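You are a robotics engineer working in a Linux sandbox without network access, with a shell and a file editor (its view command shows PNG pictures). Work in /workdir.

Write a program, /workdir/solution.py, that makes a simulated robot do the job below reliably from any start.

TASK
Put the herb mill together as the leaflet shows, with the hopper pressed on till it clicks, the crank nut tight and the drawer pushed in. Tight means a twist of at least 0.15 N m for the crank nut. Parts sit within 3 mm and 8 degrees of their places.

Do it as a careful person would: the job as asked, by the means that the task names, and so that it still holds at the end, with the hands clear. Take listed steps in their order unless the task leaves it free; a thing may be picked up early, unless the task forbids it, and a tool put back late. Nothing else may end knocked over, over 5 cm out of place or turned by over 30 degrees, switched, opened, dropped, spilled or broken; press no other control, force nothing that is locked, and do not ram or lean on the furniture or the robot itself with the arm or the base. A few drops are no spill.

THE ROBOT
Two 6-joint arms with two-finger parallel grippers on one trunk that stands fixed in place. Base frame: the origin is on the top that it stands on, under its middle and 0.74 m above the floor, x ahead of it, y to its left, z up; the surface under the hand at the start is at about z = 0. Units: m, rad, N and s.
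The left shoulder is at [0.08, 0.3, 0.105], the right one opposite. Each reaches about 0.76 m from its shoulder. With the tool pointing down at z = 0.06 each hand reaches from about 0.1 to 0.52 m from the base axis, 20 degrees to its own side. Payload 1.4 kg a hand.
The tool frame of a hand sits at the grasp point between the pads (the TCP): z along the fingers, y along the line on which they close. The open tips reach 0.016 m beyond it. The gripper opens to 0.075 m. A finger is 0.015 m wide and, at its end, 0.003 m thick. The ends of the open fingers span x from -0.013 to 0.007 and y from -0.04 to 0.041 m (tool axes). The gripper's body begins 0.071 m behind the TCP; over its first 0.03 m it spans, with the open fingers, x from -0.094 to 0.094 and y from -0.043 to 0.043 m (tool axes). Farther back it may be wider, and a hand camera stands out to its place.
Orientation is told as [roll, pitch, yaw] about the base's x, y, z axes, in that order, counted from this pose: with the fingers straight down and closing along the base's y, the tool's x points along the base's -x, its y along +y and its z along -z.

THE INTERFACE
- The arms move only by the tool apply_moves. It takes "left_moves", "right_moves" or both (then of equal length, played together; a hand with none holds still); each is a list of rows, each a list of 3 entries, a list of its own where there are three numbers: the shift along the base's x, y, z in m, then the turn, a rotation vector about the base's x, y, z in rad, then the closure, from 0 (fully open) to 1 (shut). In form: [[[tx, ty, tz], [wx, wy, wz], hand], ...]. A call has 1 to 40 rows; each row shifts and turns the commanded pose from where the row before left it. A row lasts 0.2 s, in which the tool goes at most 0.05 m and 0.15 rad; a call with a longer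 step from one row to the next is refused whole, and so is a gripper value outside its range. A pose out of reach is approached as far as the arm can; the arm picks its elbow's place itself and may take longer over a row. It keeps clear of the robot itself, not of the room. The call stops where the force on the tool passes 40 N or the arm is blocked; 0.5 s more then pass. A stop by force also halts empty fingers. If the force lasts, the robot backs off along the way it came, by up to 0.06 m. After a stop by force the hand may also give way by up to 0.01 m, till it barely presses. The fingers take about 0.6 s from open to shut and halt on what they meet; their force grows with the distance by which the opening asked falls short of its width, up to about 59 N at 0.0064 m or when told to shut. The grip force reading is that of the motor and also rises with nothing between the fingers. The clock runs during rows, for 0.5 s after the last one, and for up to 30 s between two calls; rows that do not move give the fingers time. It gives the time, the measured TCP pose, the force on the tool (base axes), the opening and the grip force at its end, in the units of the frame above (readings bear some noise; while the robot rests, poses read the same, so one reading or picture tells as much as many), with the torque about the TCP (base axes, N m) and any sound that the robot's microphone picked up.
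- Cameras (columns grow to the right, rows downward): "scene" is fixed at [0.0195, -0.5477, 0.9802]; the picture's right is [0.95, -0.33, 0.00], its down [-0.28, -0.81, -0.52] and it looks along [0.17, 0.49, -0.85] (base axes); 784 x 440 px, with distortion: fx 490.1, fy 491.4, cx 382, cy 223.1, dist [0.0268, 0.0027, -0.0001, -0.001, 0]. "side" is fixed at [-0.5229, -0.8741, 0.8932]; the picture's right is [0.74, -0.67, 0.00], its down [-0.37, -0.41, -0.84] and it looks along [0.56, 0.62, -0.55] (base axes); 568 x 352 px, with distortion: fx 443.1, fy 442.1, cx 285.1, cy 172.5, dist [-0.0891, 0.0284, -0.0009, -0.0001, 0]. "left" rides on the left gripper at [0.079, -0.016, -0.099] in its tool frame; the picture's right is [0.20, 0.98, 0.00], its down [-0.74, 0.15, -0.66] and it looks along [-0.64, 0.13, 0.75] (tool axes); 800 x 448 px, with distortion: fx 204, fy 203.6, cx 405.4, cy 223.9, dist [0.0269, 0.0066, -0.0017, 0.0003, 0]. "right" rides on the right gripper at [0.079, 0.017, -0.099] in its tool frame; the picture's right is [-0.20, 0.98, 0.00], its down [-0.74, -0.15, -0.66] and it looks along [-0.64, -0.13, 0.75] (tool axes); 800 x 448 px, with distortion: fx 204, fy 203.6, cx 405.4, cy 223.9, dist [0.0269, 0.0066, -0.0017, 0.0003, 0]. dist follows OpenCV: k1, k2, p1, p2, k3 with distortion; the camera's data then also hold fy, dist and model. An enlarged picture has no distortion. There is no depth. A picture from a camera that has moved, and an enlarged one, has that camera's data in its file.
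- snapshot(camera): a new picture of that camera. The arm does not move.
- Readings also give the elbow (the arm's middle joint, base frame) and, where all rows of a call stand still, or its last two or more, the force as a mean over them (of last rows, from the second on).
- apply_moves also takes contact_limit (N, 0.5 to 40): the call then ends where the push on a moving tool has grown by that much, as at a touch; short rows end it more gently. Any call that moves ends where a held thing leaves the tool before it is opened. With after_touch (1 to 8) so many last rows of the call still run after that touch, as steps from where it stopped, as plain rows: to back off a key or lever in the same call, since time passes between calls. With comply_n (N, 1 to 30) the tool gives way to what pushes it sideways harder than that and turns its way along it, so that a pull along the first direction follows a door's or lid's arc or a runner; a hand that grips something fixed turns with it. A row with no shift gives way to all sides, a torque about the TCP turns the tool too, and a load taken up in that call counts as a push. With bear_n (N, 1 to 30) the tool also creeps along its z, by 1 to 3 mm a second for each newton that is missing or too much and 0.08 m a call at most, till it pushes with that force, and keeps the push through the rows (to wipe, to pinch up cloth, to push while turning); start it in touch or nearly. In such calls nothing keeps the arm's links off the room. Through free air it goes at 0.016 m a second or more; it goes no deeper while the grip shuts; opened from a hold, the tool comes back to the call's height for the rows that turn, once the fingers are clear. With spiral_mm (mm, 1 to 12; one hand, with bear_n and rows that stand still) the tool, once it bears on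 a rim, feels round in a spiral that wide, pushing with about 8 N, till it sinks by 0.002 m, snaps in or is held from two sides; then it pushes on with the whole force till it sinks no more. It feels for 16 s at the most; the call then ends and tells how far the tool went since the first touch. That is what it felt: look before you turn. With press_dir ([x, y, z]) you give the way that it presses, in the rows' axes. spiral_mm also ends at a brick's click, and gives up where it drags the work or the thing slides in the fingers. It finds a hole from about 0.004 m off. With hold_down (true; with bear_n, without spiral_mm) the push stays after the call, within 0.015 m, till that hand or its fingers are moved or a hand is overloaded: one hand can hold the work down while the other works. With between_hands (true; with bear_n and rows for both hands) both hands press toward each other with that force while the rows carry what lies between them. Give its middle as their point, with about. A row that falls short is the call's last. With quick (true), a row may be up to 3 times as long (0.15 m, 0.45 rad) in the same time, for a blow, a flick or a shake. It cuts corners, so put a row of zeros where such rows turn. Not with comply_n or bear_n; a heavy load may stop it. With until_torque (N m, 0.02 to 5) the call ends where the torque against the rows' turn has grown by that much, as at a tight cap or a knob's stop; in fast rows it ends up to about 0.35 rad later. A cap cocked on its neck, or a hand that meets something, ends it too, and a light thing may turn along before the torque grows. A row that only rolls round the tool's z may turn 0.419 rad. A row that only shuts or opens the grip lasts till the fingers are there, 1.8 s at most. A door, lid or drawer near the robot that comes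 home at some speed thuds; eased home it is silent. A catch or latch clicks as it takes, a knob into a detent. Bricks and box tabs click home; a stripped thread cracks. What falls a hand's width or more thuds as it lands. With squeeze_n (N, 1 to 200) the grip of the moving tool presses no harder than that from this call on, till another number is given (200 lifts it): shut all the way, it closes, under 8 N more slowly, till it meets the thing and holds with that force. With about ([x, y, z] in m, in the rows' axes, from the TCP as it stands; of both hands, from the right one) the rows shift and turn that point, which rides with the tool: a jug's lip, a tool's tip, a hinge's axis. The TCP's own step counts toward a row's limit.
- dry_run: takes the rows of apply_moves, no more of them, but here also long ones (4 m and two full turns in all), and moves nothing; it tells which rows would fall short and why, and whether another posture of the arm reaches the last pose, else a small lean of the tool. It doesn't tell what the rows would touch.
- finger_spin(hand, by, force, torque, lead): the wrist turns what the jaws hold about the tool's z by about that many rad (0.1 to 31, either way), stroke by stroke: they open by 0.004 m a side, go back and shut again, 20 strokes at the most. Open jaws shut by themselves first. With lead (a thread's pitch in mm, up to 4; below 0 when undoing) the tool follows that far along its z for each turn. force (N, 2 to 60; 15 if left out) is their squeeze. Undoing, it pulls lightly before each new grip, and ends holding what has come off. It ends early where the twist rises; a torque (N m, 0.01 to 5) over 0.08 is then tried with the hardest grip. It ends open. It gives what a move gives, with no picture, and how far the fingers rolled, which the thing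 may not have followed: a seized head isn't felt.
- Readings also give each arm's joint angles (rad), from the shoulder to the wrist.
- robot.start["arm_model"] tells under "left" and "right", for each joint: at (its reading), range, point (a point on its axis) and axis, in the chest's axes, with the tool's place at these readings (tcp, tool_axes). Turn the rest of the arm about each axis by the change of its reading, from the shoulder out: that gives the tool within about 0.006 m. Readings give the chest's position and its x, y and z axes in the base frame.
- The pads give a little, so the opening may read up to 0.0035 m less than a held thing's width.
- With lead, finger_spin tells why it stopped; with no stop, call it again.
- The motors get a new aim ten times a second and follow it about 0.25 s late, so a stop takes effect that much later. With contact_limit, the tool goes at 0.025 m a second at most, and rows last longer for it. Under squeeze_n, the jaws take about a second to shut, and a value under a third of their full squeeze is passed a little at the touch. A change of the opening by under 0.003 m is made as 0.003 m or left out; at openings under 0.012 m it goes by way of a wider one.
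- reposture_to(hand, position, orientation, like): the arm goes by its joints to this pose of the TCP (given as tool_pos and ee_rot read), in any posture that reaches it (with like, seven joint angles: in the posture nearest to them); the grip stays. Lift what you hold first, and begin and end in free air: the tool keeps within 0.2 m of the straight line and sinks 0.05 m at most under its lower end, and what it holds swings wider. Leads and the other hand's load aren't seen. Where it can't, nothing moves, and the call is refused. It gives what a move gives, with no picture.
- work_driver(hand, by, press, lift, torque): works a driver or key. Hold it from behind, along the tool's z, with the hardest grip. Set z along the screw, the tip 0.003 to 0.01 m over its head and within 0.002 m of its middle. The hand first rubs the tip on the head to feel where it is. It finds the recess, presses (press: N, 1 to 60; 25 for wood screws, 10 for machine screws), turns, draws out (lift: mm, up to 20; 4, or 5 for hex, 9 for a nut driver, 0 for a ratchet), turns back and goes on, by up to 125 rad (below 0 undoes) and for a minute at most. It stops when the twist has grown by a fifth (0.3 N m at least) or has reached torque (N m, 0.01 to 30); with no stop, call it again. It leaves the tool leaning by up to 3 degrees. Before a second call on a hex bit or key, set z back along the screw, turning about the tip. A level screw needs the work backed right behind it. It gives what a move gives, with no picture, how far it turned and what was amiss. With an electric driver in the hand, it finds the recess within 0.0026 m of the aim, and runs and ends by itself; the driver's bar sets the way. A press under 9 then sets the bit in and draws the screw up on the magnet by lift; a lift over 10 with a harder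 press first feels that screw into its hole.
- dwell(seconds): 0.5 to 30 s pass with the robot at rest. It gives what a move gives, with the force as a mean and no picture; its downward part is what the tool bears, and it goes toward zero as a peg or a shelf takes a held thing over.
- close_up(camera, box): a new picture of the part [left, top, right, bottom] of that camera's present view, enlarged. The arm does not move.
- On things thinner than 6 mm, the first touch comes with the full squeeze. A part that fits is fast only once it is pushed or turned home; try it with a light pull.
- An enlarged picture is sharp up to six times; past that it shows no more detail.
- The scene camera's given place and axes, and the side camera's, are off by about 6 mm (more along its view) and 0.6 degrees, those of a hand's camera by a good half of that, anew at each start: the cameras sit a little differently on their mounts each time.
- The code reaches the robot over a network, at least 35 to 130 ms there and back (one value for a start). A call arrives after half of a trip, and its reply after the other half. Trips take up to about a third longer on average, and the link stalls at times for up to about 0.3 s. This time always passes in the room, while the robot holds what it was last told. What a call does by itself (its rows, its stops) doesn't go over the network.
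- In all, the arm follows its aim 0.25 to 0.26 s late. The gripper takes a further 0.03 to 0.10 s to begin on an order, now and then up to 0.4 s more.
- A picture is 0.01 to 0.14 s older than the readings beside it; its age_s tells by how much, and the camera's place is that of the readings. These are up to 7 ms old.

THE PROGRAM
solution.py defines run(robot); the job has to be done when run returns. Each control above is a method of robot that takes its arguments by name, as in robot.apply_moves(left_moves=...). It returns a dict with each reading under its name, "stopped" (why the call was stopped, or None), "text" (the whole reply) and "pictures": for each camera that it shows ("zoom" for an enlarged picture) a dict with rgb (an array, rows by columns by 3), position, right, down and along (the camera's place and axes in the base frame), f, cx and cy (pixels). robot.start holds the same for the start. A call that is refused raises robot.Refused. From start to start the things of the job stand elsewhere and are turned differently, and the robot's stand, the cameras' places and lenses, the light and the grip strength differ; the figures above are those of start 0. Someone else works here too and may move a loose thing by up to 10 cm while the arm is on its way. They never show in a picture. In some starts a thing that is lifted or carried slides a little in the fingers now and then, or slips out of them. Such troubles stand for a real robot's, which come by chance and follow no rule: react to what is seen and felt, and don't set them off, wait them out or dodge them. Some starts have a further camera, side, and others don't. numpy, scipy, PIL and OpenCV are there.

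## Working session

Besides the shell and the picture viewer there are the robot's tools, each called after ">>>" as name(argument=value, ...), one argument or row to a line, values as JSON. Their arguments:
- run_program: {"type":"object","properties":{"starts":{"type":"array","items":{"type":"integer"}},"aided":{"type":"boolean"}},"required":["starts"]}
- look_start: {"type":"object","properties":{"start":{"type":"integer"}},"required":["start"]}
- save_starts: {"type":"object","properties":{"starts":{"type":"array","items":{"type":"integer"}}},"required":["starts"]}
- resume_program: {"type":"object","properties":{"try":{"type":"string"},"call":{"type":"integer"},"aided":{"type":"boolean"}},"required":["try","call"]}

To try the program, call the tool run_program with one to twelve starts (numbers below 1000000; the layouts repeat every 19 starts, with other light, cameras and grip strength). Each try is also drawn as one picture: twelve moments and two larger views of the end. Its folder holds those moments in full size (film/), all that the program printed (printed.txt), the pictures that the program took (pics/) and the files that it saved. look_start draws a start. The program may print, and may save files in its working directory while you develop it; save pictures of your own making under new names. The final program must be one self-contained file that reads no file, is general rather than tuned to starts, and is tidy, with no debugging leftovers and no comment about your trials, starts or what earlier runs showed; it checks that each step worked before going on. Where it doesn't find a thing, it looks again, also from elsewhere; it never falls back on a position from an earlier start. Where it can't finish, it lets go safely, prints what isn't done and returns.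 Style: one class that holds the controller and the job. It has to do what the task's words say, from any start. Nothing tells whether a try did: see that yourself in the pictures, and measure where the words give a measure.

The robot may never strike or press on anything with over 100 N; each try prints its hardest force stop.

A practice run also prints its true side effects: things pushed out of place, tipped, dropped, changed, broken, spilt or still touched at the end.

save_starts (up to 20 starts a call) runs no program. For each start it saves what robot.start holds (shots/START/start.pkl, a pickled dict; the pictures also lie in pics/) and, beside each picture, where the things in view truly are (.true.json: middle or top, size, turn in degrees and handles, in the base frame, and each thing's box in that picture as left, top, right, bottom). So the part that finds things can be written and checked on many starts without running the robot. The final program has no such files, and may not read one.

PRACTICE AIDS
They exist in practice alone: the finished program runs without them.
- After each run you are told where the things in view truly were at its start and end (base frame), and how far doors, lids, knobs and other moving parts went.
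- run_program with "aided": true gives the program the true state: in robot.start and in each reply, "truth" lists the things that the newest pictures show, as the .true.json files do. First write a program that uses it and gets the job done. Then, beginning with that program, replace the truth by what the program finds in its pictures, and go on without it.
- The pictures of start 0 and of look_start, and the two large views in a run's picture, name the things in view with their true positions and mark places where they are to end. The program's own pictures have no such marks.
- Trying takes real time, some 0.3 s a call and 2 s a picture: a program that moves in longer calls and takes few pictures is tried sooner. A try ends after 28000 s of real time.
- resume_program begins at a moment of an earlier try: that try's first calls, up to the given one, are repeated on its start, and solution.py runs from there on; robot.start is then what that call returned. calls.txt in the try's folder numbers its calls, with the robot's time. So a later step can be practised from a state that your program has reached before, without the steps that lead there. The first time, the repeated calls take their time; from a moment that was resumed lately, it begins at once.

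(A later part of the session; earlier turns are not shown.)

```bash
cd /workdir; cat src/c_*; cat src/d_*
```

```text
# ---------------------------------------------------------------- pictures

def make_view(picture):
    rgb = np.asarray(picture["rgb"])
    pose = pose_from(picture["position"], np.transpose([picture[key] for key in ("right", "down", "along")]))
    return Record(rgb=rgb, image=np.sqrt(rgb.astype(np.float32) + 4) * 16, pose=pose, size=np.array(rgb.shape[1::-1]),
                  focal=np.array([picture["f"], picture.get("fy", picture["f"])]), dist=picture.get("dist"),
                  centre=np.array([picture["cx"], picture["cy"]]), layers={})


def through_lens(view, local):
    """Pixels of points in the camera's frame."""
    depth = np.maximum(local[..., Z], 1e-3)
    x, y = local[..., X] / depth, local[..., Y] / depth
    if view.dist is not None:
        k1, k2, p1, p2, k3 = view.dist
        r2 = x * x + y * y
        capped = np.minimum(r2, 6)
        gain = 1 + capped * (k1 + capped * (k2 + capped * k3)) + 2 * (p1 * y + p2 * x)
        x, y = x * gain + p2 * r2, y * gain + p1 * r2
    return np.stack([x * view.focal[0] + view.centre[0], y * view.focal[1] + view.centre[1]], -1)


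def pixels(view, points):
    return through_lens(view, moved(inverse(view.pose), points))


def in_picture(view, uv, margin=3):
    return ((uv > margin) & (uv < view.size - 1 - margin)).all(-1)


def sample(image, uv):
    uv = np.clip(uv, -9, 9999).astype(np.float32)
    return cv2.remap(image, uv[..., 0], uv[..., 1], cv2.INTER_LINEAR, borderMode=cv2.BORDER_REPLICATE)


def blurred(view, sigma):
    if sigma not in view.layers:
        view.layers[sigma] = cv2.GaussianBlur(view.image, (0, 0), sigma)
    return view.layers[sigma]


def likeness(colours, paint):
    """How well colours fit a paint, from 0 to 1."""
    red, green, blue = np.moveaxis(2 * np.log(colours), -1, 0)
    redness, blueness, limits = red - green, red + blue - 2 * green, PAINTS[paint]
    within = np.minimum(np.minimum(redness - limits[..., 0], limits[..., 1] - redness),
                        np.minimum(blueness - limits[..., 2], limits[..., 3] - blueness))
    return np.clip(.5 + within / .08, 0, 1)


def evidence(view, level):
    """Where edges of eight directions and each paint lie near, at 2 ** level pixels to the cell."""
    if ("cells", level) not in view.layers:
        if level == 1:
            image = cv2.resize(blurred(view, .7), None, fx=.5, fy=.5, interpolation=cv2.INTER_AREA)
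            gx, gy = (cv2.Sobel(image, -1, *order) / 4 for order in ((1, 0), (0, 1)))
            xx, yy, xy = (gx * gx).sum(2), (gy * gy).sum(2), (gx * gy).sum(2)
            strength = np.clip((np.sqrt(np.hypot(xx - yy, 2 * xy)) - 4) / 14, 0, 1)
            doubled = np.arctan2(2 * xy, xx - yy)
            cells = [strength * np.clip(np.cos(doubled - i * np.float32(PI / 4)) * 2.5 - 1.3, 0, 1) for i in range(8)]
            cells += [likeness(image, paint) for paint in range(len(PAINTS))]
        else:
            evidence(view, level - 1)
            cells = [np.ascontiguousarray(cv2.dilate(cell, np.ones((2, 2)), anchor=(0, 0))[::2, ::2])
                     for cell in view.layers["cells", level - 1]]
        view.layers["cells", level] = cells
    if ("near", level) not in view.layers:
        view.layers["near", level] = np.array([
            (cv2.blur(cv2.dilate(cell, np.ones((3, 3))), (3, 3)) * 2 + cv2.GaussianBlur(cell, (3, 3), 0)) / 2.6
            for cell in view.layers["cells", level]])
    return view.layers["near", level]


def cast(eye, targets, faces):
    """For the ray through each target, the first face it meets and how near: 1 at the target, 0 for none."""
    a, b, c = (faces - eye).astype(np.float32).swapaxes(0, 1)
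    planes = np.cross(b, c), np.cross(c, a), np.cross(a, b)
    volume = (planes[0] * a).sum(1, keepdims=True)
    volume[np.abs(volume) < 1e-13] = np.inf
    u, v, w = ((targets - eye).astype(np.float32) @ (plane / volume).T for plane in planes)
    nearness = (u + v + w) * (np.minimum(np.minimum(u, v), w) >= 0)
    first = nearness.argmax(1)
    return first, nearness[np.arange(len(first)), first]


def outline(shape, eye):
    """Points and tangents of the shape's edges and of its outline as seen from the eye."""
    points, tangents = [shape.points], [shape.tangents]
    for pose, (r0, z0, r1, z1, count) in shape.cones:
        x, y, z = moved(inverse(pose), eye)
        cosine = (r0 + (r1 - r0) * (z - z0) / (z1 - z0)) / (np.hypot(x, y) + 1e-9)
        for side in (1, -1) if abs(cosine) < .98 else ():
            angle = np.arctan2(y, x) + side * np.arccos(cosine)
            a, b = moved(pose, [(r * np.cos(angle), r * np.sin(angle), h) for r, h in ((r0, z0), (r1, z1))])
            points.append(a + np.outer((np.arange(count) + .5) / count, b - a))
            tangents.append(np.tile(unit(b - a), (count, 1)))
    return np.concatenate(points), np.concatenate(tangents)


def visible_marks(view, shape, pose, cover, most):
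    """The shape's edge points that the view should show past the cover, with the paints on their two sides."""
    eye = moved(inverse(pose), view.pose[:3, 3])
    points, tangents = outline(shape, eye)
    local = moved(inverse(view.pose) @ pose, points)
    keep = in_picture(view, through_lens(view, local)) & (local[:, Z] > .02)
    keep = np.flatnonzero(keep & (np.abs((unit(points - eye) * tangents).sum(1)) < .95))
    count, keep = len(keep), keep[thinned(len(keep), 2 * most)]
    if not count:
        return None
    points, tangents = points[keep], tangents[keep]
    away = norm(points - eye, axis=1)
    faces = np.concatenate([shape.faces, moved(inverse(pose), cover.reshape(-1, 3)).reshape(-1, 3, 3)])
    clear = cast(eye, points, faces)[1] * (1 - .0012 / away) < 1
    if clear.sum() < 12:
        return None
    points, tangents, away = points[clear], tangents[clear], away[clear]
    scale = view.focal[0] / np.median(local[keep, Z])
    aside = max(.0007, 2 / scale)
    across = unit(np.cross(tangents, points - eye)) * aside
    sides = []
    for side in (-1, 1):
        face, nearness = cast(eye, points + side * across, shape.faces)
        sides.append(np.where(nearness > .8, shape.paints[face], ANY))
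    return Record(points=points, tangents=tangents, sides=np.array(sides), scale=scale, aside=aside * scale,
                  count=count * clear.mean())


def projected_marks(view, marks, pose):
    """The marks' pixels and normals, and how far they move along these for a twist of the pose."""
    points = moved(pose, marks.points)
    uv, *stepped = pixels(view, points + np.vstack([np.zeros(3), np.eye(3) * 1e-6])[:, None])
    slopes = (np.stack(stepped, -1) - uv[..., None]) / 1e-6
    along = unit(np.einsum("nij,nj->ni", slopes, marks.tangents @ pose[:3, :3].T))
    normals = along[:, ::-1] * [1, -1]
    pull = np.einsum("ni,nij->nj", normals, slopes)
    return uv, normals, np.c_[pull, np.cross(points - pose[:3, 3], pull)]


def find_edges(view, marks, uv, normals, reach):
    """The offset along each normal to the likeliest edge within about reach pixels, and its quality."""
    step = max(.5, reach / 6)
    offsets = np.arange(-20, 21) * step
    image = blurred(view, .7 if step < 1 else 1.2 if step < 2.5 else 2.5)
    line = uv[:, None] + offsets[:, None] * normals[:, None]
    along = normals[:, None, ::-1] * [-1, 1] * np.clip(1.5 * step, 1.5, 4)
    profile = sum(sample(image, line + k * along) for k in (-1, 0, 1)) / 3
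    span = 2 if step < .8 else 1
    contrast = norm(np.roll(profile, -span, 1) - np.roll(profile, span, 1), axis=2)
    quality = contrast ** 2 / (contrast ** 2 + 81) * (.8 + .2 * contrast / (contrast[:, 3:-3].max(1, keepdims=True) + 1e-6))
    quality *= (contrast >= np.roll(contrast, 1, 1)) & (contrast > np.roll(contrast, -1, 1))
    aside = int(np.clip(round(marks.aside / step), 2, 8))
    for side, paints in zip((-1, 1), marks.sides):
        quality *= .35 + .65 * np.roll(likeness(profile, paints[:, None]), -side * aside, 1)
    best = (quality * np.exp(-.5 * (offsets / reach) ** 2))[:, 5:-5].argmax(1) + 5
    rows = np.arange(len(best))
    a, b, c = (contrast[rows, best + k] for k in (-1, 0, 1))
    fraction = np.clip(.5 * (a - c) / np.minimum(a - 2 * b + c, -1e-6), -.5, .5)
    return offsets[best] + step * fraction, quality[rows, best] * in_picture(view, uv)


def rough_poses(view, marks, pose, covariance, rng):
    """The few best poses of a coarse-to-fine random search within the covariance, and their blur in pixels."""
    _, normals, slopes = projected_marks(view, marks, pose)
    root = np.linalg.cholesky(covariance)
    _, widths, axes = np.linalg.svd(slopes @ root / np.sqrt(len(slopes)), full_matrices=False)
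    if widths[0] < 2:
        return [pose], 2 * widths[0]
    top = next(level for level in range(1, 7) if np.prod(np.maximum(1, 3 * widths / 2 ** level)) < 2500 or level == 6)
    few = thinned(len(normals), 70)
    direction = np.round(np.arctan2(normals[few, 1], normals[few, 0]) / PI * 8).astype(int) % 8
    channels = np.vstack([direction, 8 + marks.sides[:, few]])
    to_twist = (root @ axes.T * (widths > .5)).T

    def rate(guesses, level):
        cells = evidence(view, level)
        uv = through_lens(view, moved(inverse(view.pose) @ nudged(pose, guesses @ to_twist), marks.points[few]))
        column, row = (np.clip((uv[..., k] + .5) / 2 ** level, 0, cells.shape[2 - k] - 1).astype(int) for k in (0, 1))
        edge, left, right = (cells[channel, row, column] for channel in channels)
        return ((.2 + edge) * (.3 + left) * (.3 + right)).mean(-1) / 2 - .003 * (guesses ** 2).sum(-1)

    def distinct(guesses, rating, apart, count):
        chosen = []
        for _ in range(count):
            chosen.append(guesses[rating.argmax()])
            rating = np.where(norm((guesses - chosen[-1]) * widths, axis=1) < apart, -np.inf, rating)
            if rating.max() < rate(chosen[0][None], level)[0] * .7:
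                break
        return np.array(chosen)

    level = top
    guesses = rng.normal(size=(int(np.clip(3 * np.prod(np.maximum(1, 3 * widths / 2 ** top)), 200, 4000)), 6))
    guesses *= np.clip(widths / 2 ** top, .3, 1.2) * (widths > .5)
    guesses[0] = 0
    seeds = distinct(guesses, rate(guesses, top), 1.5 * 2 ** top, 10)
    for level in np.repeat(range(top, 0, -1), 2):
        steps = rng.normal(size=(len(seeds), 50, 6)) * np.minimum(.5, .45 * 2 ** level / (widths + 1e-9)) * (widths > .5)
        steps[:, 0] = 0
        rating = rate(seeds[:, None] + steps, level)
        seeds, rating = seeds + steps[np.arange(len(seeds)), rating.argmax(1)], rating.max(1)
    return nudged(pose, distinct(seeds, rating, 4, 3) @ to_twist), 5


def refine(view, marks, pose, prior, covariance, reaches):
    """Draws the marks onto the picture's edges, held by the prior pose and its covariance."""
    stiffness = np.linalg.inv(covariance)
    for reach in reaches:
        uv, normals, slopes = projected_marks(view, marks, pose)
        errors, quality = find_edges(view, marks, uv, normals, reach)
        weights = quality / (reach ** 2 + (1.5 * errors) ** 2) * min(1, 150 / len(errors))
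        information = slopes.T @ (slopes * weights[:, None])
        pull = slopes.T @ (weights * errors) + stiffness @ twist_between(pose, prior)
        pose = nudged(pose, np.linalg.solve(information + stiffness, pull))
    twist = twist_between(prior, pose)
    return Record(pose=pose, information=information, marks=marks, surprise=twist @ stiffness @ twist,
                  score=np.mean(quality * np.exp(-.5 * (errors / reaches[-1]) ** 2)))


def match(view, shape, pose, covariance, cover, rng):
    """The best fit of a shape near a pose, or None where the view doesn't show it.

    The fit's covariance is the given one, widened by what the model's own errors allow.
    """
    marks = visible_marks(view, shape, pose, cover, 160)
    if marks is None:
        return None
    points = moved(pose, marks.points)
    middle = points.mean(0)
    ray, vague = middle - view.pose[:3, 3], .00012 + .2 / marks.scale
    share = vague / np.sqrt(points.var(0).sum())
    carry = lever(pose[:3, 3] - middle)
    covariance = covariance + carry @ block_diag(np.eye(3) * vague ** 2 + np.outer(ray, ray) * share ** 2,
                                                 np.eye(3) * share ** 2) @ carry.T
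    fine = max(1, .00022 * marks.scale)
    starts, blur = rough_poses(view, marks, pose, covariance, rng)
    reaches = np.geomspace(max(blur, 2 * fine), 1.3 * fine, 4)
    fit = max((refine(view, marks, start, pose, covariance, reaches) for start in starts), key=merit)
    marks = visible_marks(view, shape, fit.pose, cover, 260)
    if marks is None:
        return None
    fit = refine(view, marks, fit.pose, pose, covariance, fine * np.array([2.5, 1.8, 1.3, 1, 1]))
    fit.covariance = covariance
    return fit


def merit(fit):
    return -1 if fit is None else fit.score - .003 * fit.surprise



def support(fit):
    """How much of the picture's edges a fit explains, less those that it claims in vain."""
    return -np.inf if fit is None else (merit(fit) - .2) * fit.marks.count


def heading_support(view, key, poses, cover):
    """How well the edges of a key, such as a lug or a square shank, show at each of the poses."""
    ratings = np.zeros(len(poses))
    for i, pose in enumerate(poses):
        if marks := visible_marks(view, key, pose, cover, 100):
            reach = max(1.5, .0004 * marks.scale)
            errors, quality = find_edges(view, marks, *projected_marks(view, marks, pose)[:2], reach)
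            ratings[i] = (np.mean(quality * np.exp(-.5 * (errors / reach) ** 2)) - .2) * marks.count
    return ratings

# ---------------------------------------------------------------- searching the bench

CELL, LAYER = .004, .008
AREA = np.meshgrid(np.arange(-68, 92) * CELL, np.arange(-136, 136) * CELL, indexing="ij")


def bench_guess(views):
    """Where the two boards lie, from their colour against the table's."""
    outer = np.array([(x, y) for x in (-1, -.5, 0, .5, 1) for y in (-1, -.5, 0, .5, 1) if 1 in (abs(x), abs(y))])
    probes = [np.vstack([outer * (BOARD_HALF + margin) + [0, side * BOARD_OFFSET] for side in (1, -1)])
              for margin in (-.02, .02)]
    x, y, yaw = every(np.arange(.28, .42, .01), np.arange(-.25, .4, .01), [-.05, 0, .05])
    poses = shift(x, y, 0) @ turn(Z, yaw)
    rating = np.zeros(len(poses))
    for view in views:
        board, green = (likeness(blurred(view, 1.2), paint) for paint in (BOARD, GREEN))
        for points, sign in zip(probes, (1, -1)):
            uv = pixels(view, moved(poses, np.c_[points, np.zeros(len(points))]))
            rating += sign * (sample(board - green, uv) * in_picture(view, uv)).sum(1)
    return poses[rating.argmax()]


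def blot(view, faces):
    """Marks where faces hide the bench in a view."""
    hidden = np.zeros(view.hidden.shape, np.uint8)
    for face in moved(inverse(view.pose), faces):
        ahead = [a + (b - a) * np.clip((.01 - a[Z]) / (b[Z] - a[Z] + 1e-9), 0, 1) if a[Z] < .01 else a
                 for a in face for b in face if b[Z] >= .01]
        if ahead:
            cv2.fillConvexPoly(hidden, cv2.convexHull(through_lens(view, np.array(ahead)).astype(np.int32)), 1)
    view.hidden = np.maximum(view.hidden, cv2.dilate(hidden, np.ones((7, 7))))


def colour_volume(views, bench, paints, height):
    """How like each paint the cells over the bench look in the views; for ANY, how rich in edges."""
    points = np.stack(np.broadcast_arrays(*AREA, np.arange(0, height + LAYER, LAYER)[:, None, None]), -1)
    points[..., Z] += ground_height(points)
    sums = {paint: np.zeros(points.shape[:3], np.float32) for paint in paints}
    weights = np.full(points.shape[:3], .3, np.float32)
    for view in views:
        eye, image = view.pose[:3, 3], blurred(view, .7)
        edges = norm(cv2.morphologyEx(image, cv2.MORPH_GRADIENT, np.ones((3, 3))), axis=2)
        for rim in pixels(view, moved(bench, BOARD_RIMS)):
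            cv2.polylines(edges, np.stack([rim[:-1], rim[1:]], 1)[in_picture(view, rim[1:])].astype(np.int32), False, 0, 7)
        maps = {paint: likeness(image, paint) for paint in paints} | {ANY: cv2.blur(np.clip(edges / 20 - .5, 0, 1), (3, 3))}
        for k, layer in enumerate(moved(bench, points)):
            uv, away = pixels(view, layer), norm(eye - layer, axis=-1)
            weight = np.float32((1 - sample(view.hidden, uv)) * in_picture(view, uv) * np.minimum(1, .0015 * view.focal[0] / away)
                                * np.clip(2 * (eye[Z] - layer[..., Z]) / away - .4, 0, 1))
            for paint in paints:
                sums[paint][k] += weight * sample(maps[paint], uv)
            weights[k] += weight
    return {paint: (sums[paint] / weights) ** 1.5 for paint in paints}


def colour_probes(shape):
    """Points on the shape with their paints and a positive weight, and points round it with a negative one."""
    points, paints = surface_points(shape, 300)
    eyes = [(0, 0, 9), (7, 0, 9), (-7, 0, 9), (0, 7, 9), (0, -7, 9)]
    seen = sum(cast(np.array(eye), points, shape.faces)[1] < 1.00005 for eye in eyes)
    keep = np.flatnonzero(seen >= 2)
    keep = keep[thinned(len(keep), 36)]
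    around = np.random.default_rng(0).uniform(points.min(0) - [.02, .02, 0], points.max(0) + [.02, .02, 0], (900, 3))
    gaps = cdist(around[:, :2], points[:, :2]).min(1)
    around = around[(gaps > .009) & (gaps < .018)][:36]
    nearest = keep[cdist(around, points[keep]).argmin(1)]
    weights = np.r_[np.full(len(keep), 1 / len(keep)), np.full(len(around), -.8 / len(around))]
    return np.vstack([points[keep], around]), np.r_[paints[keep], paints[nearest]], weights


def sweep(colours, shape):
    """For each cell of the bench, how well the shape fits the colours there at its best heading."""
    points, paints, weights = colour_probes(shape)
    rows, columns = AREA[0].shape
    pad = int(norm(points[:, :2], axis=1).max() / CELL) + 2
    padded = {paint: np.pad(volume, ((0, 1), (pad, pad), (pad, pad))) for paint, volume in colours.items()}
    best = np.full((rows, columns), -1.)
    for pose in turn(Z, np.arange(24) * PI / 12):
        cells = np.round(moved(pose, points) / [CELL, CELL, LAYER]).astype(int) + [pad, pad, 0]
        best = np.maximum(best, sum(np.float32(weight) * padded[paint][k, i:i + rows, j:j + columns]
                                    for (i, j, k), paint, weight in zip(cells, paints, weights)))
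    return best


def likely_places(views, bench, shapes, count):
    """The places on the bench where one of the shapes is likeliest to lie, best first."""
    height = max(shape.faces[..., Z].max() for shape in shapes)
    colours = colour_volume(views, bench, set(shapes[0].paints), height)
    rating, places = np.max([sweep(colours, shape) for shape in shapes], 0), []
    for _ in range(count):
        x, y = (axis.flat[rating.argmax()] for axis in AREA)
        places.append(moved(bench, [x, y, ground_height(np.array([x, y]))]))
        rating[np.hypot(AREA[0] - x, AREA[1] - y) < .03] = -np.inf
    return places


def looking_postures(rng):
    """A stock of arm postures to take pictures from."""
    joints = rng.uniform([-2, -1, .7, -.2, -.6, -1.8], [2, 1.1, 2.4, 1.1, .6, 1.8], (60000, 6))
    joints[:, 3] = PI - joints[:, 1:4].sum(1)
    joints = joints[joint_room(joints) > .12]
    tools = arm_frames(joints)[-1]
    return joints[(tools[:, Z, 3] > .05) & (tools[:, Z, 3] < .36) & (norm(tools[:, :2, 3], axis=1) > .17)]


def in_sight(cameras, points):
    """Which points each pose of a hand camera has in its picture, and not behind its own hand."""
    x, y, z = np.moveaxis(moved(inverse(cameras), points), -1, 0)
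    return (np.abs(x) < 1.5 * z) & (np.abs(y) < .95 * z) & ((y < -.2 * z) | (np.abs(x) > z))
```

```bash
cd /workdir; cat src/e_*; cat src/f_*; cat src/g_*
```

```text
# ---------------------------------------------------------------- the parts

TALLEST_PART = .125
REST = np.array([0, -.55, 1.75, 1.3, 0, 0])
ARMS_APART = .08
LEAST_MERIT = .25
ROUND = 24
PAD, OPENING, LIFT, HOVER = .009, .018, .03, .012
APPROACH = shift(0, 0, -.04)
UPRIGHT, UPSIDE_DOWN, LYING = np.eye(4), turn(Y, PI), turn(Y, PI / 2)


def grips(centres, headings, tilts):
    """Tool poses in a part's frame that have the pads on a centre, by heading and by tilt about the closing line."""
    which, angle, tilt = every(range(len(centres)), np.radians(headings), np.radians(tilts))
    return shift(np.array(centres)[which]) @ turn(Z, angle) @ turn(Y, -tilt) @ FINGERS_DOWN @ shift(0, 0, -PAD)


def part(shape, folds, rests, holds, width, seat, entry):
    """A part: how many headings round its axis are alike, the ways it can lie, its grips and their width,
    its seat in the base's frame, and the shift from there that sets it free."""
    corners = shape.faces.reshape(-1, 3)
    middle = (corners.min(0) + corners.max(0)) / 2
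    rests = [shift(0, 0, -moved(rest, corners - middle)[:, Z].min()) @ rest @ shift(-middle) for rest in rests]
    return Record(shape=shape, hull=outposts(shape, 20), middle=middle, size=norm(corners - middle, axis=1).max(),
                  folds=folds, likes=turn(Z, np.arange(folds) * 2 * PI / folds), rests=rests,
                  grips=holds, width=width, seat=shift(seat), entry=np.array(entry, float))


TILTS, ALL_TILTS = np.arange(-45, 61, 7.5), np.arange(-180, 180, 7.5)
PARTS = {
    "base": part(base_shape(), 1, [UPRIGHT], grips([(0, 0, .069)], range(0, 360, 15), TILTS), .062, (0, 0, 0), (0, 0, 0)),
    "ring": part(ring_shape(), 2, [UPRIGHT, UPSIDE_DOWN, turn(X, PI / 2)],
                 grips([(0, 0, .021)], range(0, 180, 15), ALL_TILTS), .047, (0, 0, .058), (0, 0, .0115)),
    "spindle": part(spindle_shape(), ROUND, [UPRIGHT, turn(Y, 1.693)],
                    grips([(0, 0, .072), (0, 0, .055)], [0], ALL_TILTS), .0116, (0, 0, .046), (0, 0, .036)),
    "hopper": part(hopper_shape(), ROUND, [UPRIGHT, UPSIDE_DOWN, turn(Y, 1.35)],
                   grips([(0, .0433, .056)], [0, 180], ALL_TILTS), .0034, (0, 0, .058), (0, 0, .101)),
    "bush": part(bush_shape(), ROUND, [UPRIGHT, UPSIDE_DOWN, LYING],
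                 grips([(0, 0, .017), (0, 0, .013)], [0], ALL_TILTS), .023, (0, 0, .097), (0, 0, .062)),
    "lid": part(lid_shape(), ROUND, [UPRIGHT, UPSIDE_DOWN],
                grips([(0, 0, .021)], [0], TILTS), .026, (0, 0, .1125), (0, 0, .0465)),
    "crank": part(crank_shape(), 1, [UPRIGHT, turn(X, PI / 2), turn(X, -PI / 2)],
                  grips([(0, 0, .011)], [0, 180], TILTS), .0224, (0, 0, .1335), (0, 0, .0255)),
    "nut": part(nut_shape(), ROUND, [UPRIGHT, UPSIDE_DOWN, LYING],
                grips([(0, 0, .012)], [0], ALL_TILTS), .025, (0, 0, .1455), (0, 0, .0135)),
    "drawer": part(drawer_shape(), 1, [UPRIGHT], grips([(0, -.0348, .026)], [0, 180], TILTS), .008, (0, -.0192, .012), (0, -.0873, 0)),
}
SEARCH_ORDER = ("base", "drawer", "hopper", "lid", "crank", "ring", "nut", "bush", "spindle")
LOOKALIKES = {"hopper": ["lid"], "lid": ["hopper"], "nut": ["bush"], "bush": ["nut"]}


def first_guesses(part):
    """Poses over the origin to match a part from, each with the doubt in its heading."""
    for rest in part.rests:
        folds = part.folds if abs(rest[Z, Z]) > .99 else 1
        if folds == ROUND:
            yield rest, .001
        else:
            yield from ((turn(Z, angle) @ rest, .2) for angle in np.arange(0, 2 * PI / folds - .01, PI / 6))

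# ---------------------------------------------------------------- the builder

class Setback(Exception):
    """A step went wrong in a way that another try may mend."""


class MillBuilder:
    """Keeps track of the arms and the things, moves the arms, and builds the mill."""

    def __init__(self, robot):
        self.robot, self.rng = robot, np.random.default_rng(0)
        self.postures = looking_postures(self.rng)
        self.things, self.doubt = {}, np.zeros((0, 0))
        self.lenses, self.fitted = {}, []
        for side in SIDES:
            self.put(side + " foot", FEET[side], spread(.005, .004, .003, .008, .012, .001))
            hand = self.put(side, np.eye(4), spread(*np.repeat([.03, DRIFT, .02, .0015], 6)))
            hand.parent, hand.flaws = side + " foot", np.r_[np.zeros(18), BACKLASH].reshape(4, 6)
            hand.reading = self.joints_read(side, robot.start)
            hand.aim, hand.sense, hand.closure = hand.reading, np.zeros(6), 0.
            hand.droop, hand.lag = np.zeros(6), LAG
        self.read(robot.start)
        for eye in (*SIDES, "scene"):
            lens = self.lenses[eye] = make_view(robot.start["pictures"][eye])
            shift_error, turn_error, parent = (.003, .007, eye) if eye in SIDES else (.008, .012, None)
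            lens.mount = self.put(eye + " camera", lens.pose, spread(*[shift_error] * 3, *[turn_error] * 3), parent).pose

    # ------------------------------------------------------------ the filter

    def put(self, name, pose, covariance, parent=None, shape=None):
        """Starts afresh on a thing at a pose in the room; from now on it rides with the parent."""
        if name not in self.things:
            size = len(self.doubt)
            self.things[name] = Record(at=slice(size, size + len(covariance)), twists=np.eye(6), shape=None)
            self.doubt = block_diag(self.doubt, covariance)
        thing, frame = self.things[name], self.pose(parent)
        thing.pose, thing.parent, thing.shape = inverse(frame) @ pose, parent, shape or thing.shape
        self.doubt[thing.at], self.doubt[:, thing.at] = 0, 0
        self.loosen(name, covariance)
        return thing

    def loosen(self, name, covariance):
        """Adds doubt, given in the room's axes, to a thing that may have shifted."""
        thing = self.things[name]
        axes = np.kron(np.eye(len(covariance) // 3), self.pose(thing.parent)[:3, :3])
        self.doubt[thing.at, thing.at] += axes.T @ covariance @ axes

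    def pose(self, name):
        return np.eye(4) if name is None else self.pose(self.things[name].parent) @ self.things[name].pose

    def slopes(self, name, point):
        """How the filter's state twists a thing about a point."""
        if name is None:
            return np.zeros((6, len(self.doubt)))
        thing = self.things[name]
        slopes = self.slopes(thing.parent, point)
        axes = np.kron(np.eye(2), self.pose(thing.parent)[:3, :3])
        slopes[:, thing.at] += lever(point - self.pose(name)[:3, 3]) @ axes @ thing.twists
        return slopes

    def against(self, name, other):
        """The slopes and the covariance of a thing's pose against another thing."""
        point = self.pose(name)[:3, 3]
        slopes = self.slopes(name, point) - self.slopes(other, point)
        return slopes, slopes @ self.doubt @ slopes.T + 1e-12 * np.eye(6)

    def absorb(self, name, camera, fit):
        """Takes a match into the filter."""
        gain = self.doubt @ self.against(name, camera)[0].T
        change = gain @ np.linalg.solve(fit.covariance, twist_between(self.pose(name), fit.pose))
        self.doubt -= gain @ np.linalg.solve(np.eye(6) + fit.information @ fit.covariance, fit.information) @ gain.T
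        self.doubt = (self.doubt + self.doubt.T) / 2
        for key, thing in self.things.items():
            if key in SIDES:
                thing.flaws = thing.flaws + change[thing.at].reshape(4, 6)
                self.refresh(thing)
            else:
                thing.pose = nudged(thing.pose, change[thing.at])

    @staticmethod
    def flaw_shares(joints, sense):
        """How much a joint's offset, drift, sag and backlash each add to its reading."""
        return np.array([np.ones(6), np.ones(6), overhang(joints), sense])

    def refresh(self, hand):
        shares = self.flaw_shares(hand.reading, hand.sense)
        hand.joints = hand.reading + (shares * hand.flaws).sum(0)
        frames = arm_frames(hand.joints)
        hand.pose, hand.twists = frames[-1], np.tile(joint_twists(frames), 4) * shares.ravel()

    @staticmethod
    def joints_read(side, reply):
        tool = pose_from(reply[side + "_tool_pos"], Rotation.from_euler("xyz", reply[side + "_ee_rot"]).as_matrix())
        return arm_joints(inverse(FEET[side]) @ tool @ FINGERS_DOWN)

    def follow(self, side, reading):
        """Takes in an arm's joints. The farther it has moved, the more of their drift is new."""
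        hand = self.things[side]
        kept = np.exp(-norm(reading - hand.reading) / .6)
        drift = slice(hand.at.start + 6, hand.at.start + 12)
        self.doubt[drift] *= kept
        self.doubt[:, drift] *= kept
        self.doubt[drift, drift] += (1 - kept ** 2) * DRIFT ** 2 * np.eye(6)
        hand.flaws[1] *= kept
        hand.reading = reading
        self.refresh(hand)

    def read(self, reply):
        for side in SIDES:
            hand = self.things[side]
            hand.gap = max(0, reply[side + "_finger_gap"])
            hand.shape = joined(*finger_shapes(hand.gap))
            self.follow(side, self.joints_read(side, reply))

    def held_by(self, side):
        return next((name for name in PARTS if name in self.things and self.things[name].parent == side), None)

    def known_things(self):
        return [name for name, thing in self.things.items() if thing.shape and name not in SIDES]

    # ------------------------------------------------------------ moving

    def joints_for(self, side, tools):
        return arm_joints(inverse(self.pose(side + " foot")) @ tools)

    def tools_at(self, side, joints):
        return self.pose(side + " foot") @ arm_frames(joints)[-1]

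    def send(self, side, twists, **options):
        """Plays rows on one arm, up to a stop."""
        hand = self.things[side]
        rows = [[twist[:3].tolist(), twist[3:].tolist(), float(hand.closure)] for twist in twists]
        for first in range(0, len(rows), 40):
            for twist in twists[first:first + 40]:
                hand.aim = arm_joints(nudged(arm_frames(hand.aim)[-1], twist))
            reply = self.robot.apply_moves(**{side + "_moves": rows[first:first + 40]}, **options)
            self.read(reply)
            if reply["stopped"]:
                hand.aim = hand.reading
                break
            if "out of reach" in reply["text"]:
                hand.aim = hand.reading + self.lead(hand, hand.reading)
                raise Setback(f"the {side} arm can't get there")
        return reply

    @staticmethod
    def lead(hand, joints):
        """How far the motors' aim has to lie past the joints, against friction and weight."""
        return hand.droop + hand.sense * (hand.lag + LOAD_LAG * overhang(joints))

    def drive(self, side, path, pace=.75, free=True, **options):
        """Takes an arm along a path of true joint values. Where it moves freely, it learns its lead."""
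        hand = self.things[side]
        aim, here, twists = hand.aim, hand.joints, []
        for joints in path:
            moving = np.abs(joints - here) > .0015
            hand.sense = np.where(moving, np.sign(joints - here), hand.sense)
            wanted = joints - (self.flaw_shares(joints, hand.sense) * hand.flaws).sum(0)
            following = np.where(moving, wanted + self.lead(hand, joints), aim)
            twists += list(rows_between(aim, following, pace))
            aim, here = following, np.where(moving, joints, here)
        driven = aim != hand.aim
        twists[-1:] = np.outer([.6, .3, .1, 0] if len(twists) > 3 else [1, 0], twists[-1])
        reply = self.send(side, twists, **options)
        if reply["stopped"] and free:
            raise Setback(f"the {side} arm was {reply['stopped']}")
        if free:
            short = np.clip(hand.aim - hand.reading - self.lead(hand, hand.reading), -.03, .03) * driven
            hand.droop, hand.lag = hand.droop + .4 * short, hand.lag + .15 * short * hand.sense
        return reply

    def line(self, side, goal, step=.01, **options):
        """Takes a hand straight to a pose."""
        start = self.pose(side)
        twist = twist_between(start, goal)
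        count = int(max(norm(twist[:3]), .1 * norm(twist[3:])) / step) + 1
        path = self.joints_for(side, nudged(start, np.outer(np.arange(1, count + 1) / count, twist)))
        if joint_room(path).min() < 0:
            raise Setback(f"the {side} hand can't reach that far")
        return self.drive(side, path, **options)

    def settle(self, side, goal, within=.001):
        """Takes a hand straight to a pose near by, and mends what it falls short of it."""
        for _ in range(4):
            miss = twist_between(self.pose(side), goal)
            if norm(miss[:3]) + .03 * norm(miss[3:]) < within:
                break
            self.line(side, goal, pace=.4)

    def rise(self, side, height):
        """Lifts a hand straight up, leaning it outward where the arm needs that."""
        tool, path = self.pose(side), []
        while tool[Z, 3] < height:
            out = unit((tool[:3, 3] - FEET[side][:3, 3]) * [1, 1, 0])
            choices = nudged(shift(.01 * UP) @ tool, np.outer(np.arange(0, .3, .02), np.r_[0, 0, 0, np.cross(out, UP)]))
            joints = self.joints_for(side, choices)
            best = np.minimum(joint_room(joints), .08).argmax()
            if joint_room(joints[best]) < -.05:
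                break
            tool = choices[best]
            path.append(joints[best])
        if path:
            self.drive(side, path[1::2] + path[-1:])

    def fingers(self, side, gap, **options):
        """Sets the gripper and returns its opening."""
        self.things[side].closure = np.clip(1 - gap / FULL_GAP, 0, 1)
        self.send(side, np.zeros((2, 6)), **options)
        return self.things[side].gap

    def balls(self, side, joints, gap=None, load=None):
        """The centres and radii of balls that fill an arm and its load, and the room that each should have."""
        frames = [self.pose(side + " foot") @ frame for frame in arm_frames(joints)]
        local = hand_balls(self.things[side].gap if gap is None else gap)
        wishes = np.clip(.003 + .2 * (FINGER_TIP - local[:, Z]), 0, .02)
        if load is not None:
            local, wishes = np.vstack([local, np.c_[load, np.zeros(len(load))]]), np.r_[wishes, np.full(len(load), .008)]
        centres = [moved(frames[-1], local[:, :3])] + [moved(frames[joint], [centre]) for joint, *centre, _ in LINK_BALLS]
        return (np.concatenate(centres, -2), np.r_[local[:, 3], [ball[-1] for ball in LINK_BALLS]],
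                np.r_[wishes, np.full(len(LINK_BALLS), .025)])

    def load(self, side):
        """Points that span what a hand holds, in its frame."""
        name = self.held_by(side)
        return moved(self.things[name].pose, PARTS[name].hull) if name else None

    def obstacles(self, *ignored):
        return [(self.pose(name), self.things[name].shape) for name in self.known_things()
                if name not in ignored and self.things[name].parent not in SIDES]

    def apart(self, side, joints, others):
        """For each of an arm's joints, its distance from the other arm at any of that one's."""
        centres, radii, _ = self.balls(side, joints, load=self.load(side))
        theirs, sizes, _ = self.balls(OTHER[side], np.array(others), load=self.load(OTHER[side]))
        mine, few = (np.flatnonzero((size > .015) | (np.arange(len(size)) % 5 == 0)) for size in (radii, sizes))
        between = cdist(centres[:, mine].reshape(-1, 3), theirs[:, few].reshape(-1, 3)) - np.tile(sizes[few], len(theirs))
        return (between.min(1).reshape(len(joints), -1) - radii[mine]).min(1)

    def clearance(self, side, joints, obstacles, gap=None, load=None, margin=0., other=None):
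        """The room round an arm at each of the joints, as a share of what it should have, up to 1.

        Other lists joints of the other arm to keep off. Till the parts are all found, any place may hold one.
        """
        centres, radii, wishes = self.balls(side, joints, gap, load)
        points = centres.reshape(-1, 3)
        if all(name in self.known_things() for name in PARTS):
            room = points[:, Z] - ground_height(moved(inverse(self.pose("bench")), points))
        else:
            room = points[:, Z] - TALLEST_PART * (norm(points[:, :2] - FEET[side][:2, 3], axis=1) > .12)
        for pose, shape in obstacles + [(np.eye(4), STAND)]:
            local = moved(inverse(pose), points)
            near = norm(local, axis=1) < reach_of(shape) + .09
            room[near] = np.minimum(room[near], distance_to(shape, local[near]))
        shares = ((room.reshape(centres.shape[:-1]) - radii) / np.maximum(wishes, margin)).min(-1)
        if other is not None:
            shares = np.minimum(shares, 1 + (self.apart(side, joints, other) - ARMS_APART) / .03)
        return np.minimum(1, shares)

    def route(self, side, goal):
        """A clear path to the joints: straight if that will do, else by way of raised postures."""
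        start, obstacles = self.things[side].joints, self.obstacles()

        def room(joints):
            return self.clearance(side, joints, obstacles, load=self.load(side), margin=.025,
                                  other=[self.things[OTHER[side]].joints])

        ends = room(np.array([start, goal]))
        if ends[1] < 0:
            return None
        raising = self.rng.uniform([-.2, -.6, -.4, -.3, -.2, -.2], [.2, 0, .3, .3, .2, .2], (60, 2, 6))
        detours = [start, goal] + raising * np.geomspace(.15, 1.8, 60)[:, None, None]
        for corners in [[], *detours[joint_room(detours).min(1) > .06]]:
            path = np.array([start, *corners, goal])
            steps = np.vstack([np.linspace(a, b, int(norm(b - a) / .05) + 2) for a, b in zip(path, path[1:])])
            needed = np.minimum.reduce([np.minimum(.8, end - .1 + 2 * norm(steps - joints, axis=1))
                                        for end, joints in zip(ends, (start, goal))])
            if all((room(steps[first::4]) > needed[first::4]).all() for first in (2, 0, 1, 3) if first < len(steps)):
                return path[1:]
        return None

    def travel(self, side, goal):
        self.make_room(side, goal[None])
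        path = self.route(side, goal)
        if path is None:
            self.rest(OTHER[side], np.linspace(self.things[side].joints, goal, 5))
            self.rise(side, self.pose(side)[Z, 3] + .04)
            path = self.route(side, goal)
        if path is None:
            raise Setback(f"the {side} arm finds no clear way")
        self.drive(side, path)

    def rest(self, side, other=None):
        """Draws an arm back over its own side of the bench, and off the given joints of the other arm."""
        choices = REST + np.outer([0, .5, 1, -.5, 1.4, -1], [np.sign(FEET[side][Y, 3]), 0, 0, 0, 0, 0])
        room = self.clearance(side, choices, self.obstacles(), load=self.load(side), margin=.02, other=other)
        for goal in choices[room > .9]:
            if norm(self.things[side].joints - goal) < .1:
                return
            if (path := self.route(side, goal)) is not None:
                self.drive(side, path)
                return

    def make_room(self, side, postures):
        """Has the other arm keep off these joints of an arm."""
        if self.apart(side, postures, [self.things[OTHER[side]].joints]).min() < ARMS_APART:
            self.rest(OTHER[side], postures)
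```

```bash
cd /workdir; cat src/h_*; cat src/i_*
```

```text
    # ------------------------------------------------------------ looking

    def arm_faces(self, side, joints, eye, gap=None):
        """The skin of an arm, but for what lies round a camera at the eye."""
        gap = self.things[side].gap if gap is None else gap
        centres, radii, _ = self.balls(side, joints, gap)
        bulky = (radii > .03) & (norm(centres - eye, axis=1) > .05)
        hand = joined(*finger_shapes(gap), PALM).faces
        return np.concatenate([moved(self.tools_at(side, joints), hand), ball_faces(centres[bulky], radii[bulky])])

    def cover(self, eye, points, ignored=(), postures=None):
        """The faces that may hide the points from the eye."""
        postures = {side: self.things[side].joints for side in SIDES} | (postures or {})
        faces = np.concatenate([self.arm_faces(side, joints, eye) for side, joints in postures.items() if side not in ignored]
                               + [moved(self.pose(name), self.things[name].shape.faces)
                                  for name in self.known_things() if name not in ignored] + [STAND.faces])
        middle, centres = points.mean(0), faces.mean(1)
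        radius, length = norm(points - middle, axis=1).max(), norm(middle - eye)
        along = np.clip((centres - eye) @ (middle - eye) / length ** 2, 0, 1)
        aside = norm(centres - eye - np.outer(along, middle - eye), axis=1)
        return faces[aside < 1.3 * radius * along + norm(faces - centres[:, None], axis=2).max(1)]

    def developed(self, eye, picture):
        """A new picture as a view. It also tells where the camera's arm has come to rest."""
        view = make_view(picture)
        if eye in SIDES:
            self.follow(eye, arm_joints(inverse(FEET[eye]) @ view.pose @ inverse(self.lenses[eye].mount)))
        view.eye, view.pose = eye, self.pose(eye + " camera")
        return view

    def snapshot(self, eye):
        return self.developed(eye, self.robot.snapshot(camera=eye)["pictures"][eye])

    def enlarged(self, eye, points, margin):
        """An enlarged view of the points and of a margin round them, or None if they are out of the picture."""
        lens = self.lenses[eye]
        lens.pose = self.pose(eye + " camera")
        uv = pixels(lens, (points[:, None] + margin * np.vstack([np.eye(3), -np.eye(3)])).reshape(-1, 3))
        if in_picture(lens, uv).mean() < .3:
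            return None
        low, high = np.clip([uv.min(0), uv.max(0)], 0, lens.size)
        half = lens.size * np.clip(((high - low) / lens.size).max(), 1 / 6, 1) / 2
        middle = np.clip((low + high) / 2, half, lens.size - half)
        reply = self.robot.close_up(camera=eye, box=np.r_[middle - half, middle + half].astype(int).tolist())
        return self.developed(eye, reply["pictures"]["zoom"])

    def try_match(self, view, name):
        camera, pose, shape = view.eye + " camera", self.pose(name), self.things[name].shape
        view.pose = self.pose(camera)
        cover = self.cover(view.pose[:3, 3], moved(pose, shape.points), [name])
        return match(view, shape, pose, self.against(name, camera)[1], cover, self.rng)

    def measure(self, view, name):
        """Matches a thing in a view; tells whether it is there, and if so, takes that into the filter."""
        fit = self.try_match(view, name) if view else None
        if merit(fit) > LEAST_MERIT:
            self.absorb(name, view.eye + " camera", fit)
        return merit(fit) > LEAST_MERIT

    def look(self, eye, *names, points=None):
        """Measures parts in one enlarged picture of them, or of the points; tells for each whether it was seen."""
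        if points is None:
            points = np.vstack([moved(self.pose(name), PARTS[name].hull) for name in names])
        doubt = max(np.trace(self.against(name, eye + " camera")[1][:3, :3]) for name in names)
        view = self.enlarged(eye, points, .003 + 1.5 * np.sqrt(doubt))
        return [self.measure(view, name) for name in names]

    def take_vantage(self, side, rate, points=None, ignored=(), beside=None):
        """Moves a hand to the clear posture whose camera pose rates best and from which the points show.

        Beside lists joints of the other arm, which will be at the first of them for the picture.
        """
        hand, obstacles = self.things[side], self.obstacles()
        beside = [self.things[OTHER[side]].joints] if beside is None else beside
        postures = np.vstack([hand.joints, self.postures])
        cameras = self.tools_at(side, postures) @ self.things[side + " camera"].pose
        rating = rate(cameras) / (1 + .15 * norm(postures - hand.joints, axis=1))
        order = np.argsort(-rating)[:400]
        order = order[rating[order] > 0]
        for batch in np.split(order, range(25, len(order), 25)):
            room = self.clearance(side, postures[batch], obstacles, load=self.load(side), margin=.025, other=beside)
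            for k in batch[room > .9]:
                eye = cameras[k, :3, 3]
                if points is not None:
                    cover = self.cover(eye, points, ignored, {side: postures[k], OTHER[side]: beside[0]})
                    if len(cover) and (cast(eye, points, cover)[1] > 1.01).mean() > .2:
                        continue
                if k == 0:
                    return True
                if (path := self.route(side, postures[k])) is not None:
                    self.drive(side, path)
                    return True
        return False

    def face(self, side, points, ignored=(), distance=.2, elevation=.9, across=None, beside=None):
        """Turns a hand's camera on the points from about a distance and elevation, and across another eye's view."""
        def rate(cameras):
            rays = cameras[:, :3, 3] - points.mean(0)
            misfit = np.log(norm(rays, axis=1) / distance) ** 2 + 3 * (np.arcsin(unit(rays)[:, Z]) - elevation) ** 2
            if across is not None:
                misfit += 2 * (unit(rays) @ unit(across - points.mean(0))) ** 4
            return in_sight(cameras, points[thinned(len(points), 6)]).all(1) * np.exp(-misfit)

        return self.take_vantage(side, rate, points, ignored, beside)

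    def nearer_side(self, point):
        return min(SIDES, key=lambda side: norm(FEET[side][:3, 3] - point))

    def get_bearings(self):
        """Lifts the hands, sets the hand cameras by their fingers and finds the bench."""
        self.put("bench", bench_guess(list(self.lenses.values())), spread(.025, .025, 1e-4, 1e-4, 1e-4, .05), shape=BENCH)
        for side in SIDES:
            self.rise(side, .19)
            self.fingers(side, FULL_GAP)
            tips = moved(self.pose(side), [(0, y, z) for y in (-.05, .05) for z in (FINGER_TIP, -.03)])
            self.measure(self.enlarged(side, tips, .004), side)
        for side in SIDES:
            self.rest(side)
        views = [self.snapshot(eye) for eye in ("scene", *SIDES)]
        self.put("bench", bench_guess([*views, *self.lenses.values()]), spread(.015, .015, 1e-4, 1e-4, 1e-4, .04))
        for view in views:
            self.measure(view, "bench")

    def scan(self, places, count):
        """Takes wide pictures that cover the places, and marks in them what the known things hide."""
        views, seen = [], np.zeros(len(places))

        def quality(cameras):
            rays = (cameras[:, None, :3, 3] - places).astype(np.float32)
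            away = norm(rays, axis=2)
            return in_sight(cameras, places) * np.clip(rays[..., Z] / away * 2 - .6, 0, 1) * np.minimum(1, .3 / away)

        def worth(cameras):
            fresh = cdist(cameras[:, :3, 3], [view.pose[:3, 3] for view in views] + [np.zeros(3)]).min(1) > .08
            return (quality(cameras) @ (np.exp(-2 * seen) * (.3 + own))) ** 3 * fresh

        def note(eye):
            view = self.snapshot(eye)
            self.measure(view, "bench")
            view.pose, view.hidden, view.layers = self.pose(eye + " camera"), np.zeros(view.rgb.shape[:2], np.float32), {}
            faces = [self.arm_faces(side, self.things[side].joints, view.pose[:3, 3]) for side in SIDES]
            faces += [moved(self.pose(name), self.things[name].shape.faces) for name in self.known_things() if name != "bench"]
            blot(view, np.concatenate([*faces, STAND.faces, moved(self.pose("bench"), SURROUNDINGS.faces)]))
            views.append(view)

        for side in SIDES:
            own = np.array([self.nearer_side(place) == side for place in places])
            for _ in range(round(count * own.mean())):
                if self.take_vantage(side, worth):
                    note(side)
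                    seen += quality(self.pose(side + " camera")[None])[0]
            self.rest(side)
        note("scene")
        return views

    def forget(self, name):
        if name in self.things:
            self.things[name].shape = self.things[name].parent = None

    def suppose(self, name, pose, heading_doubt=.001, place_doubt=.008):
        """Enters a part that lies about so, maybe aslant on a board's edge."""
        carry = lever(-pose[:3, :3] @ PARTS[name].middle)
        doubt = spread(place_doubt, place_doubt, .003, .08, .08, heading_doubt)
        self.put(name, pose, carry @ doubt @ carry.T, shape=PARTS[name].shape)

    def identify(self, place, names):
        """Looks at a place from two sides, and enters and names the part that lies there, if any."""
        side = self.nearer_side(place)
        height = moved(PARTS[names[0]].rests[0], PARTS[names[0]].middle)[Z]
        points = place + height * UP + .6 * PARTS[names[0]].size * np.vstack([np.eye(3), -np.eye(3)[:2]])
        if not self.face(side, points) or not (view := self.enlarged(side, points, .4 * PARTS[names[0]].size + .015)):
            return None
        trials = []
        for name in names:
            for pose, doubt in first_guesses(PARTS[name]):
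                self.suppose(name, shift(place) @ pose, doubt)
                trials.append((self.try_match(view, name), name, shift(place) @ pose, doubt))
            self.forget(name)
        fit, name, pose, doubt = max(trials, key=lambda trial: support(trial[0]))
        if merit(fit) < LEAST_MERIT:
            return None
        if name == "ring":
            poses = fit.pose @ turn(Z, np.arange(0, PI, .04))
            wall = moved(fit.pose, lathe([(0, 0), (.0232, 0), (.0232, .024), (0, .024)], ANY, 1).faces)
            pose, doubt = poses[heading_support(view, lugs_shape(), poses, wall).argmax()], .03
        self.suppose(name, pose, doubt)
        if name == "ring":
            self.measure(view, name)
        else:
            self.absorb(name, side + " camera", fit)
        if self.face(side, points, [name], across=view.pose[:3, 3]) and self.look(side, name)[0]:
            return name
        self.forget(name)
        return None

    def search(self, places, count):
        """Scans the places for the parts that aren't known."""
        views = self.scan(places, count)
        for name in SEARCH_ORDER:
            if name not in self.known_things():
                shapes = [placed(rest, PARTS[name].shape) for rest in PARTS[name].rests]
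                for place in likely_places(views, self.pose("bench"), shapes, 4):
                    found = self.identify(place, [name] + [n for n in LOOKALIKES.get(name, []) if n not in self.known_things()])
                    for view in views if found else ():
                        blot(view, moved(self.pose(found), PARTS[found].shape.faces))
                    if found == name:
                        break

    # ------------------------------------------------------------ choosing grips

    def rate_paths(self, side, paths, obstacles, gap):
        """Rates paths of tool poses, stacked along the first axis, by the room in the joints and round the arm."""
        joints = self.joints_for(side, np.array(paths))
        rating = np.clip(joint_room(joints).min(0) / .3, 0, 1) / (1 + joints[0] ** 2 @ [0, 0, 0, 0, .15, .05])
        room = np.ones(rating.shape)
        for step in joints:
            good = (rating > .15) & (room > .1)
            if good.any():
                room[good] = np.minimum(room[good], self.clearance(side, step[good], obstacles, gap))
        return np.where((rating > .15) & (room > .1), rating * np.sqrt(np.abs(room)), 0)

    def pick_ratings(self, side, name, pose, among=slice(None)):
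        """For each grip of a part at a pose, its rating and the tool's pose."""
        part = PARTS[name]
        tools = pose @ part.likes[:, None] @ part.grips[among]
        rating = self.rate_paths(side, [tools, tools @ APPROACH, shift(LIFT * UP) @ tools],
                                 self.obstacles(name), part.width + OPENING)
        rating *= self.rate_paths(side, [tools, tools @ APPROACH], [(pose, part.shape)], part.width + OPENING) > 0
        return best_of(rating, tools)

    def seats(self, name):
        """The poses in which a part is rightly seated."""
        return self.pose("base") @ PARTS[name].seat @ PARTS[name].likes

    def seat_ratings(self, side, name):
        part, seats = PARTS[name], self.seats(name)[:, None]
        hover = shift(part.entry + HOVER * unit(part.entry))
        way = self.pose("base") @ hover @ inverse(self.pose("base"))
        tools = seats @ part.grips
        return best_of(self.rate_paths(side, [shift(.002 * UP) @ tools, way @ tools, tools @ APPROACH],
                                       self.obstacles(name), part.width + OPENING / 2), tools)

    # ------------------------------------------------------------ picking and seating

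    def pick(self, side, name, tool):
        """Takes a part with the tool at about that pose, and lifts it."""
        part, grip = PARTS[name], inverse(self.pose(name)) @ tool
        self.make_room(side, self.joints_for(side, np.array([tool, tool @ APPROACH])))
        self.fingers(side, part.width + OPENING)
        self.travel(side, self.joints_for(side, tool @ APPROACH))
        for share, within in ((.4, .005), (.07, .003), (0, .0015)):
            if not self.look(side, name)[0]:
                self.forget(name)
                raise Setback(f"the {name} isn't where it was")
            self.settle(side, self.pose(name) @ grip @ shift(share * APPROACH[:3, 3]), within)
        self.fingers(side, 0)
        self.put(name, self.pose(name), spread(*[.001] * 3, *[.03] * 3), side)
        self.line(side, shift(LIFT * UP) @ self.pose(side), pace=.4)
        if not self.look(side, name)[0]:
            raise Setback(f"the {name} isn't in the hand")
```

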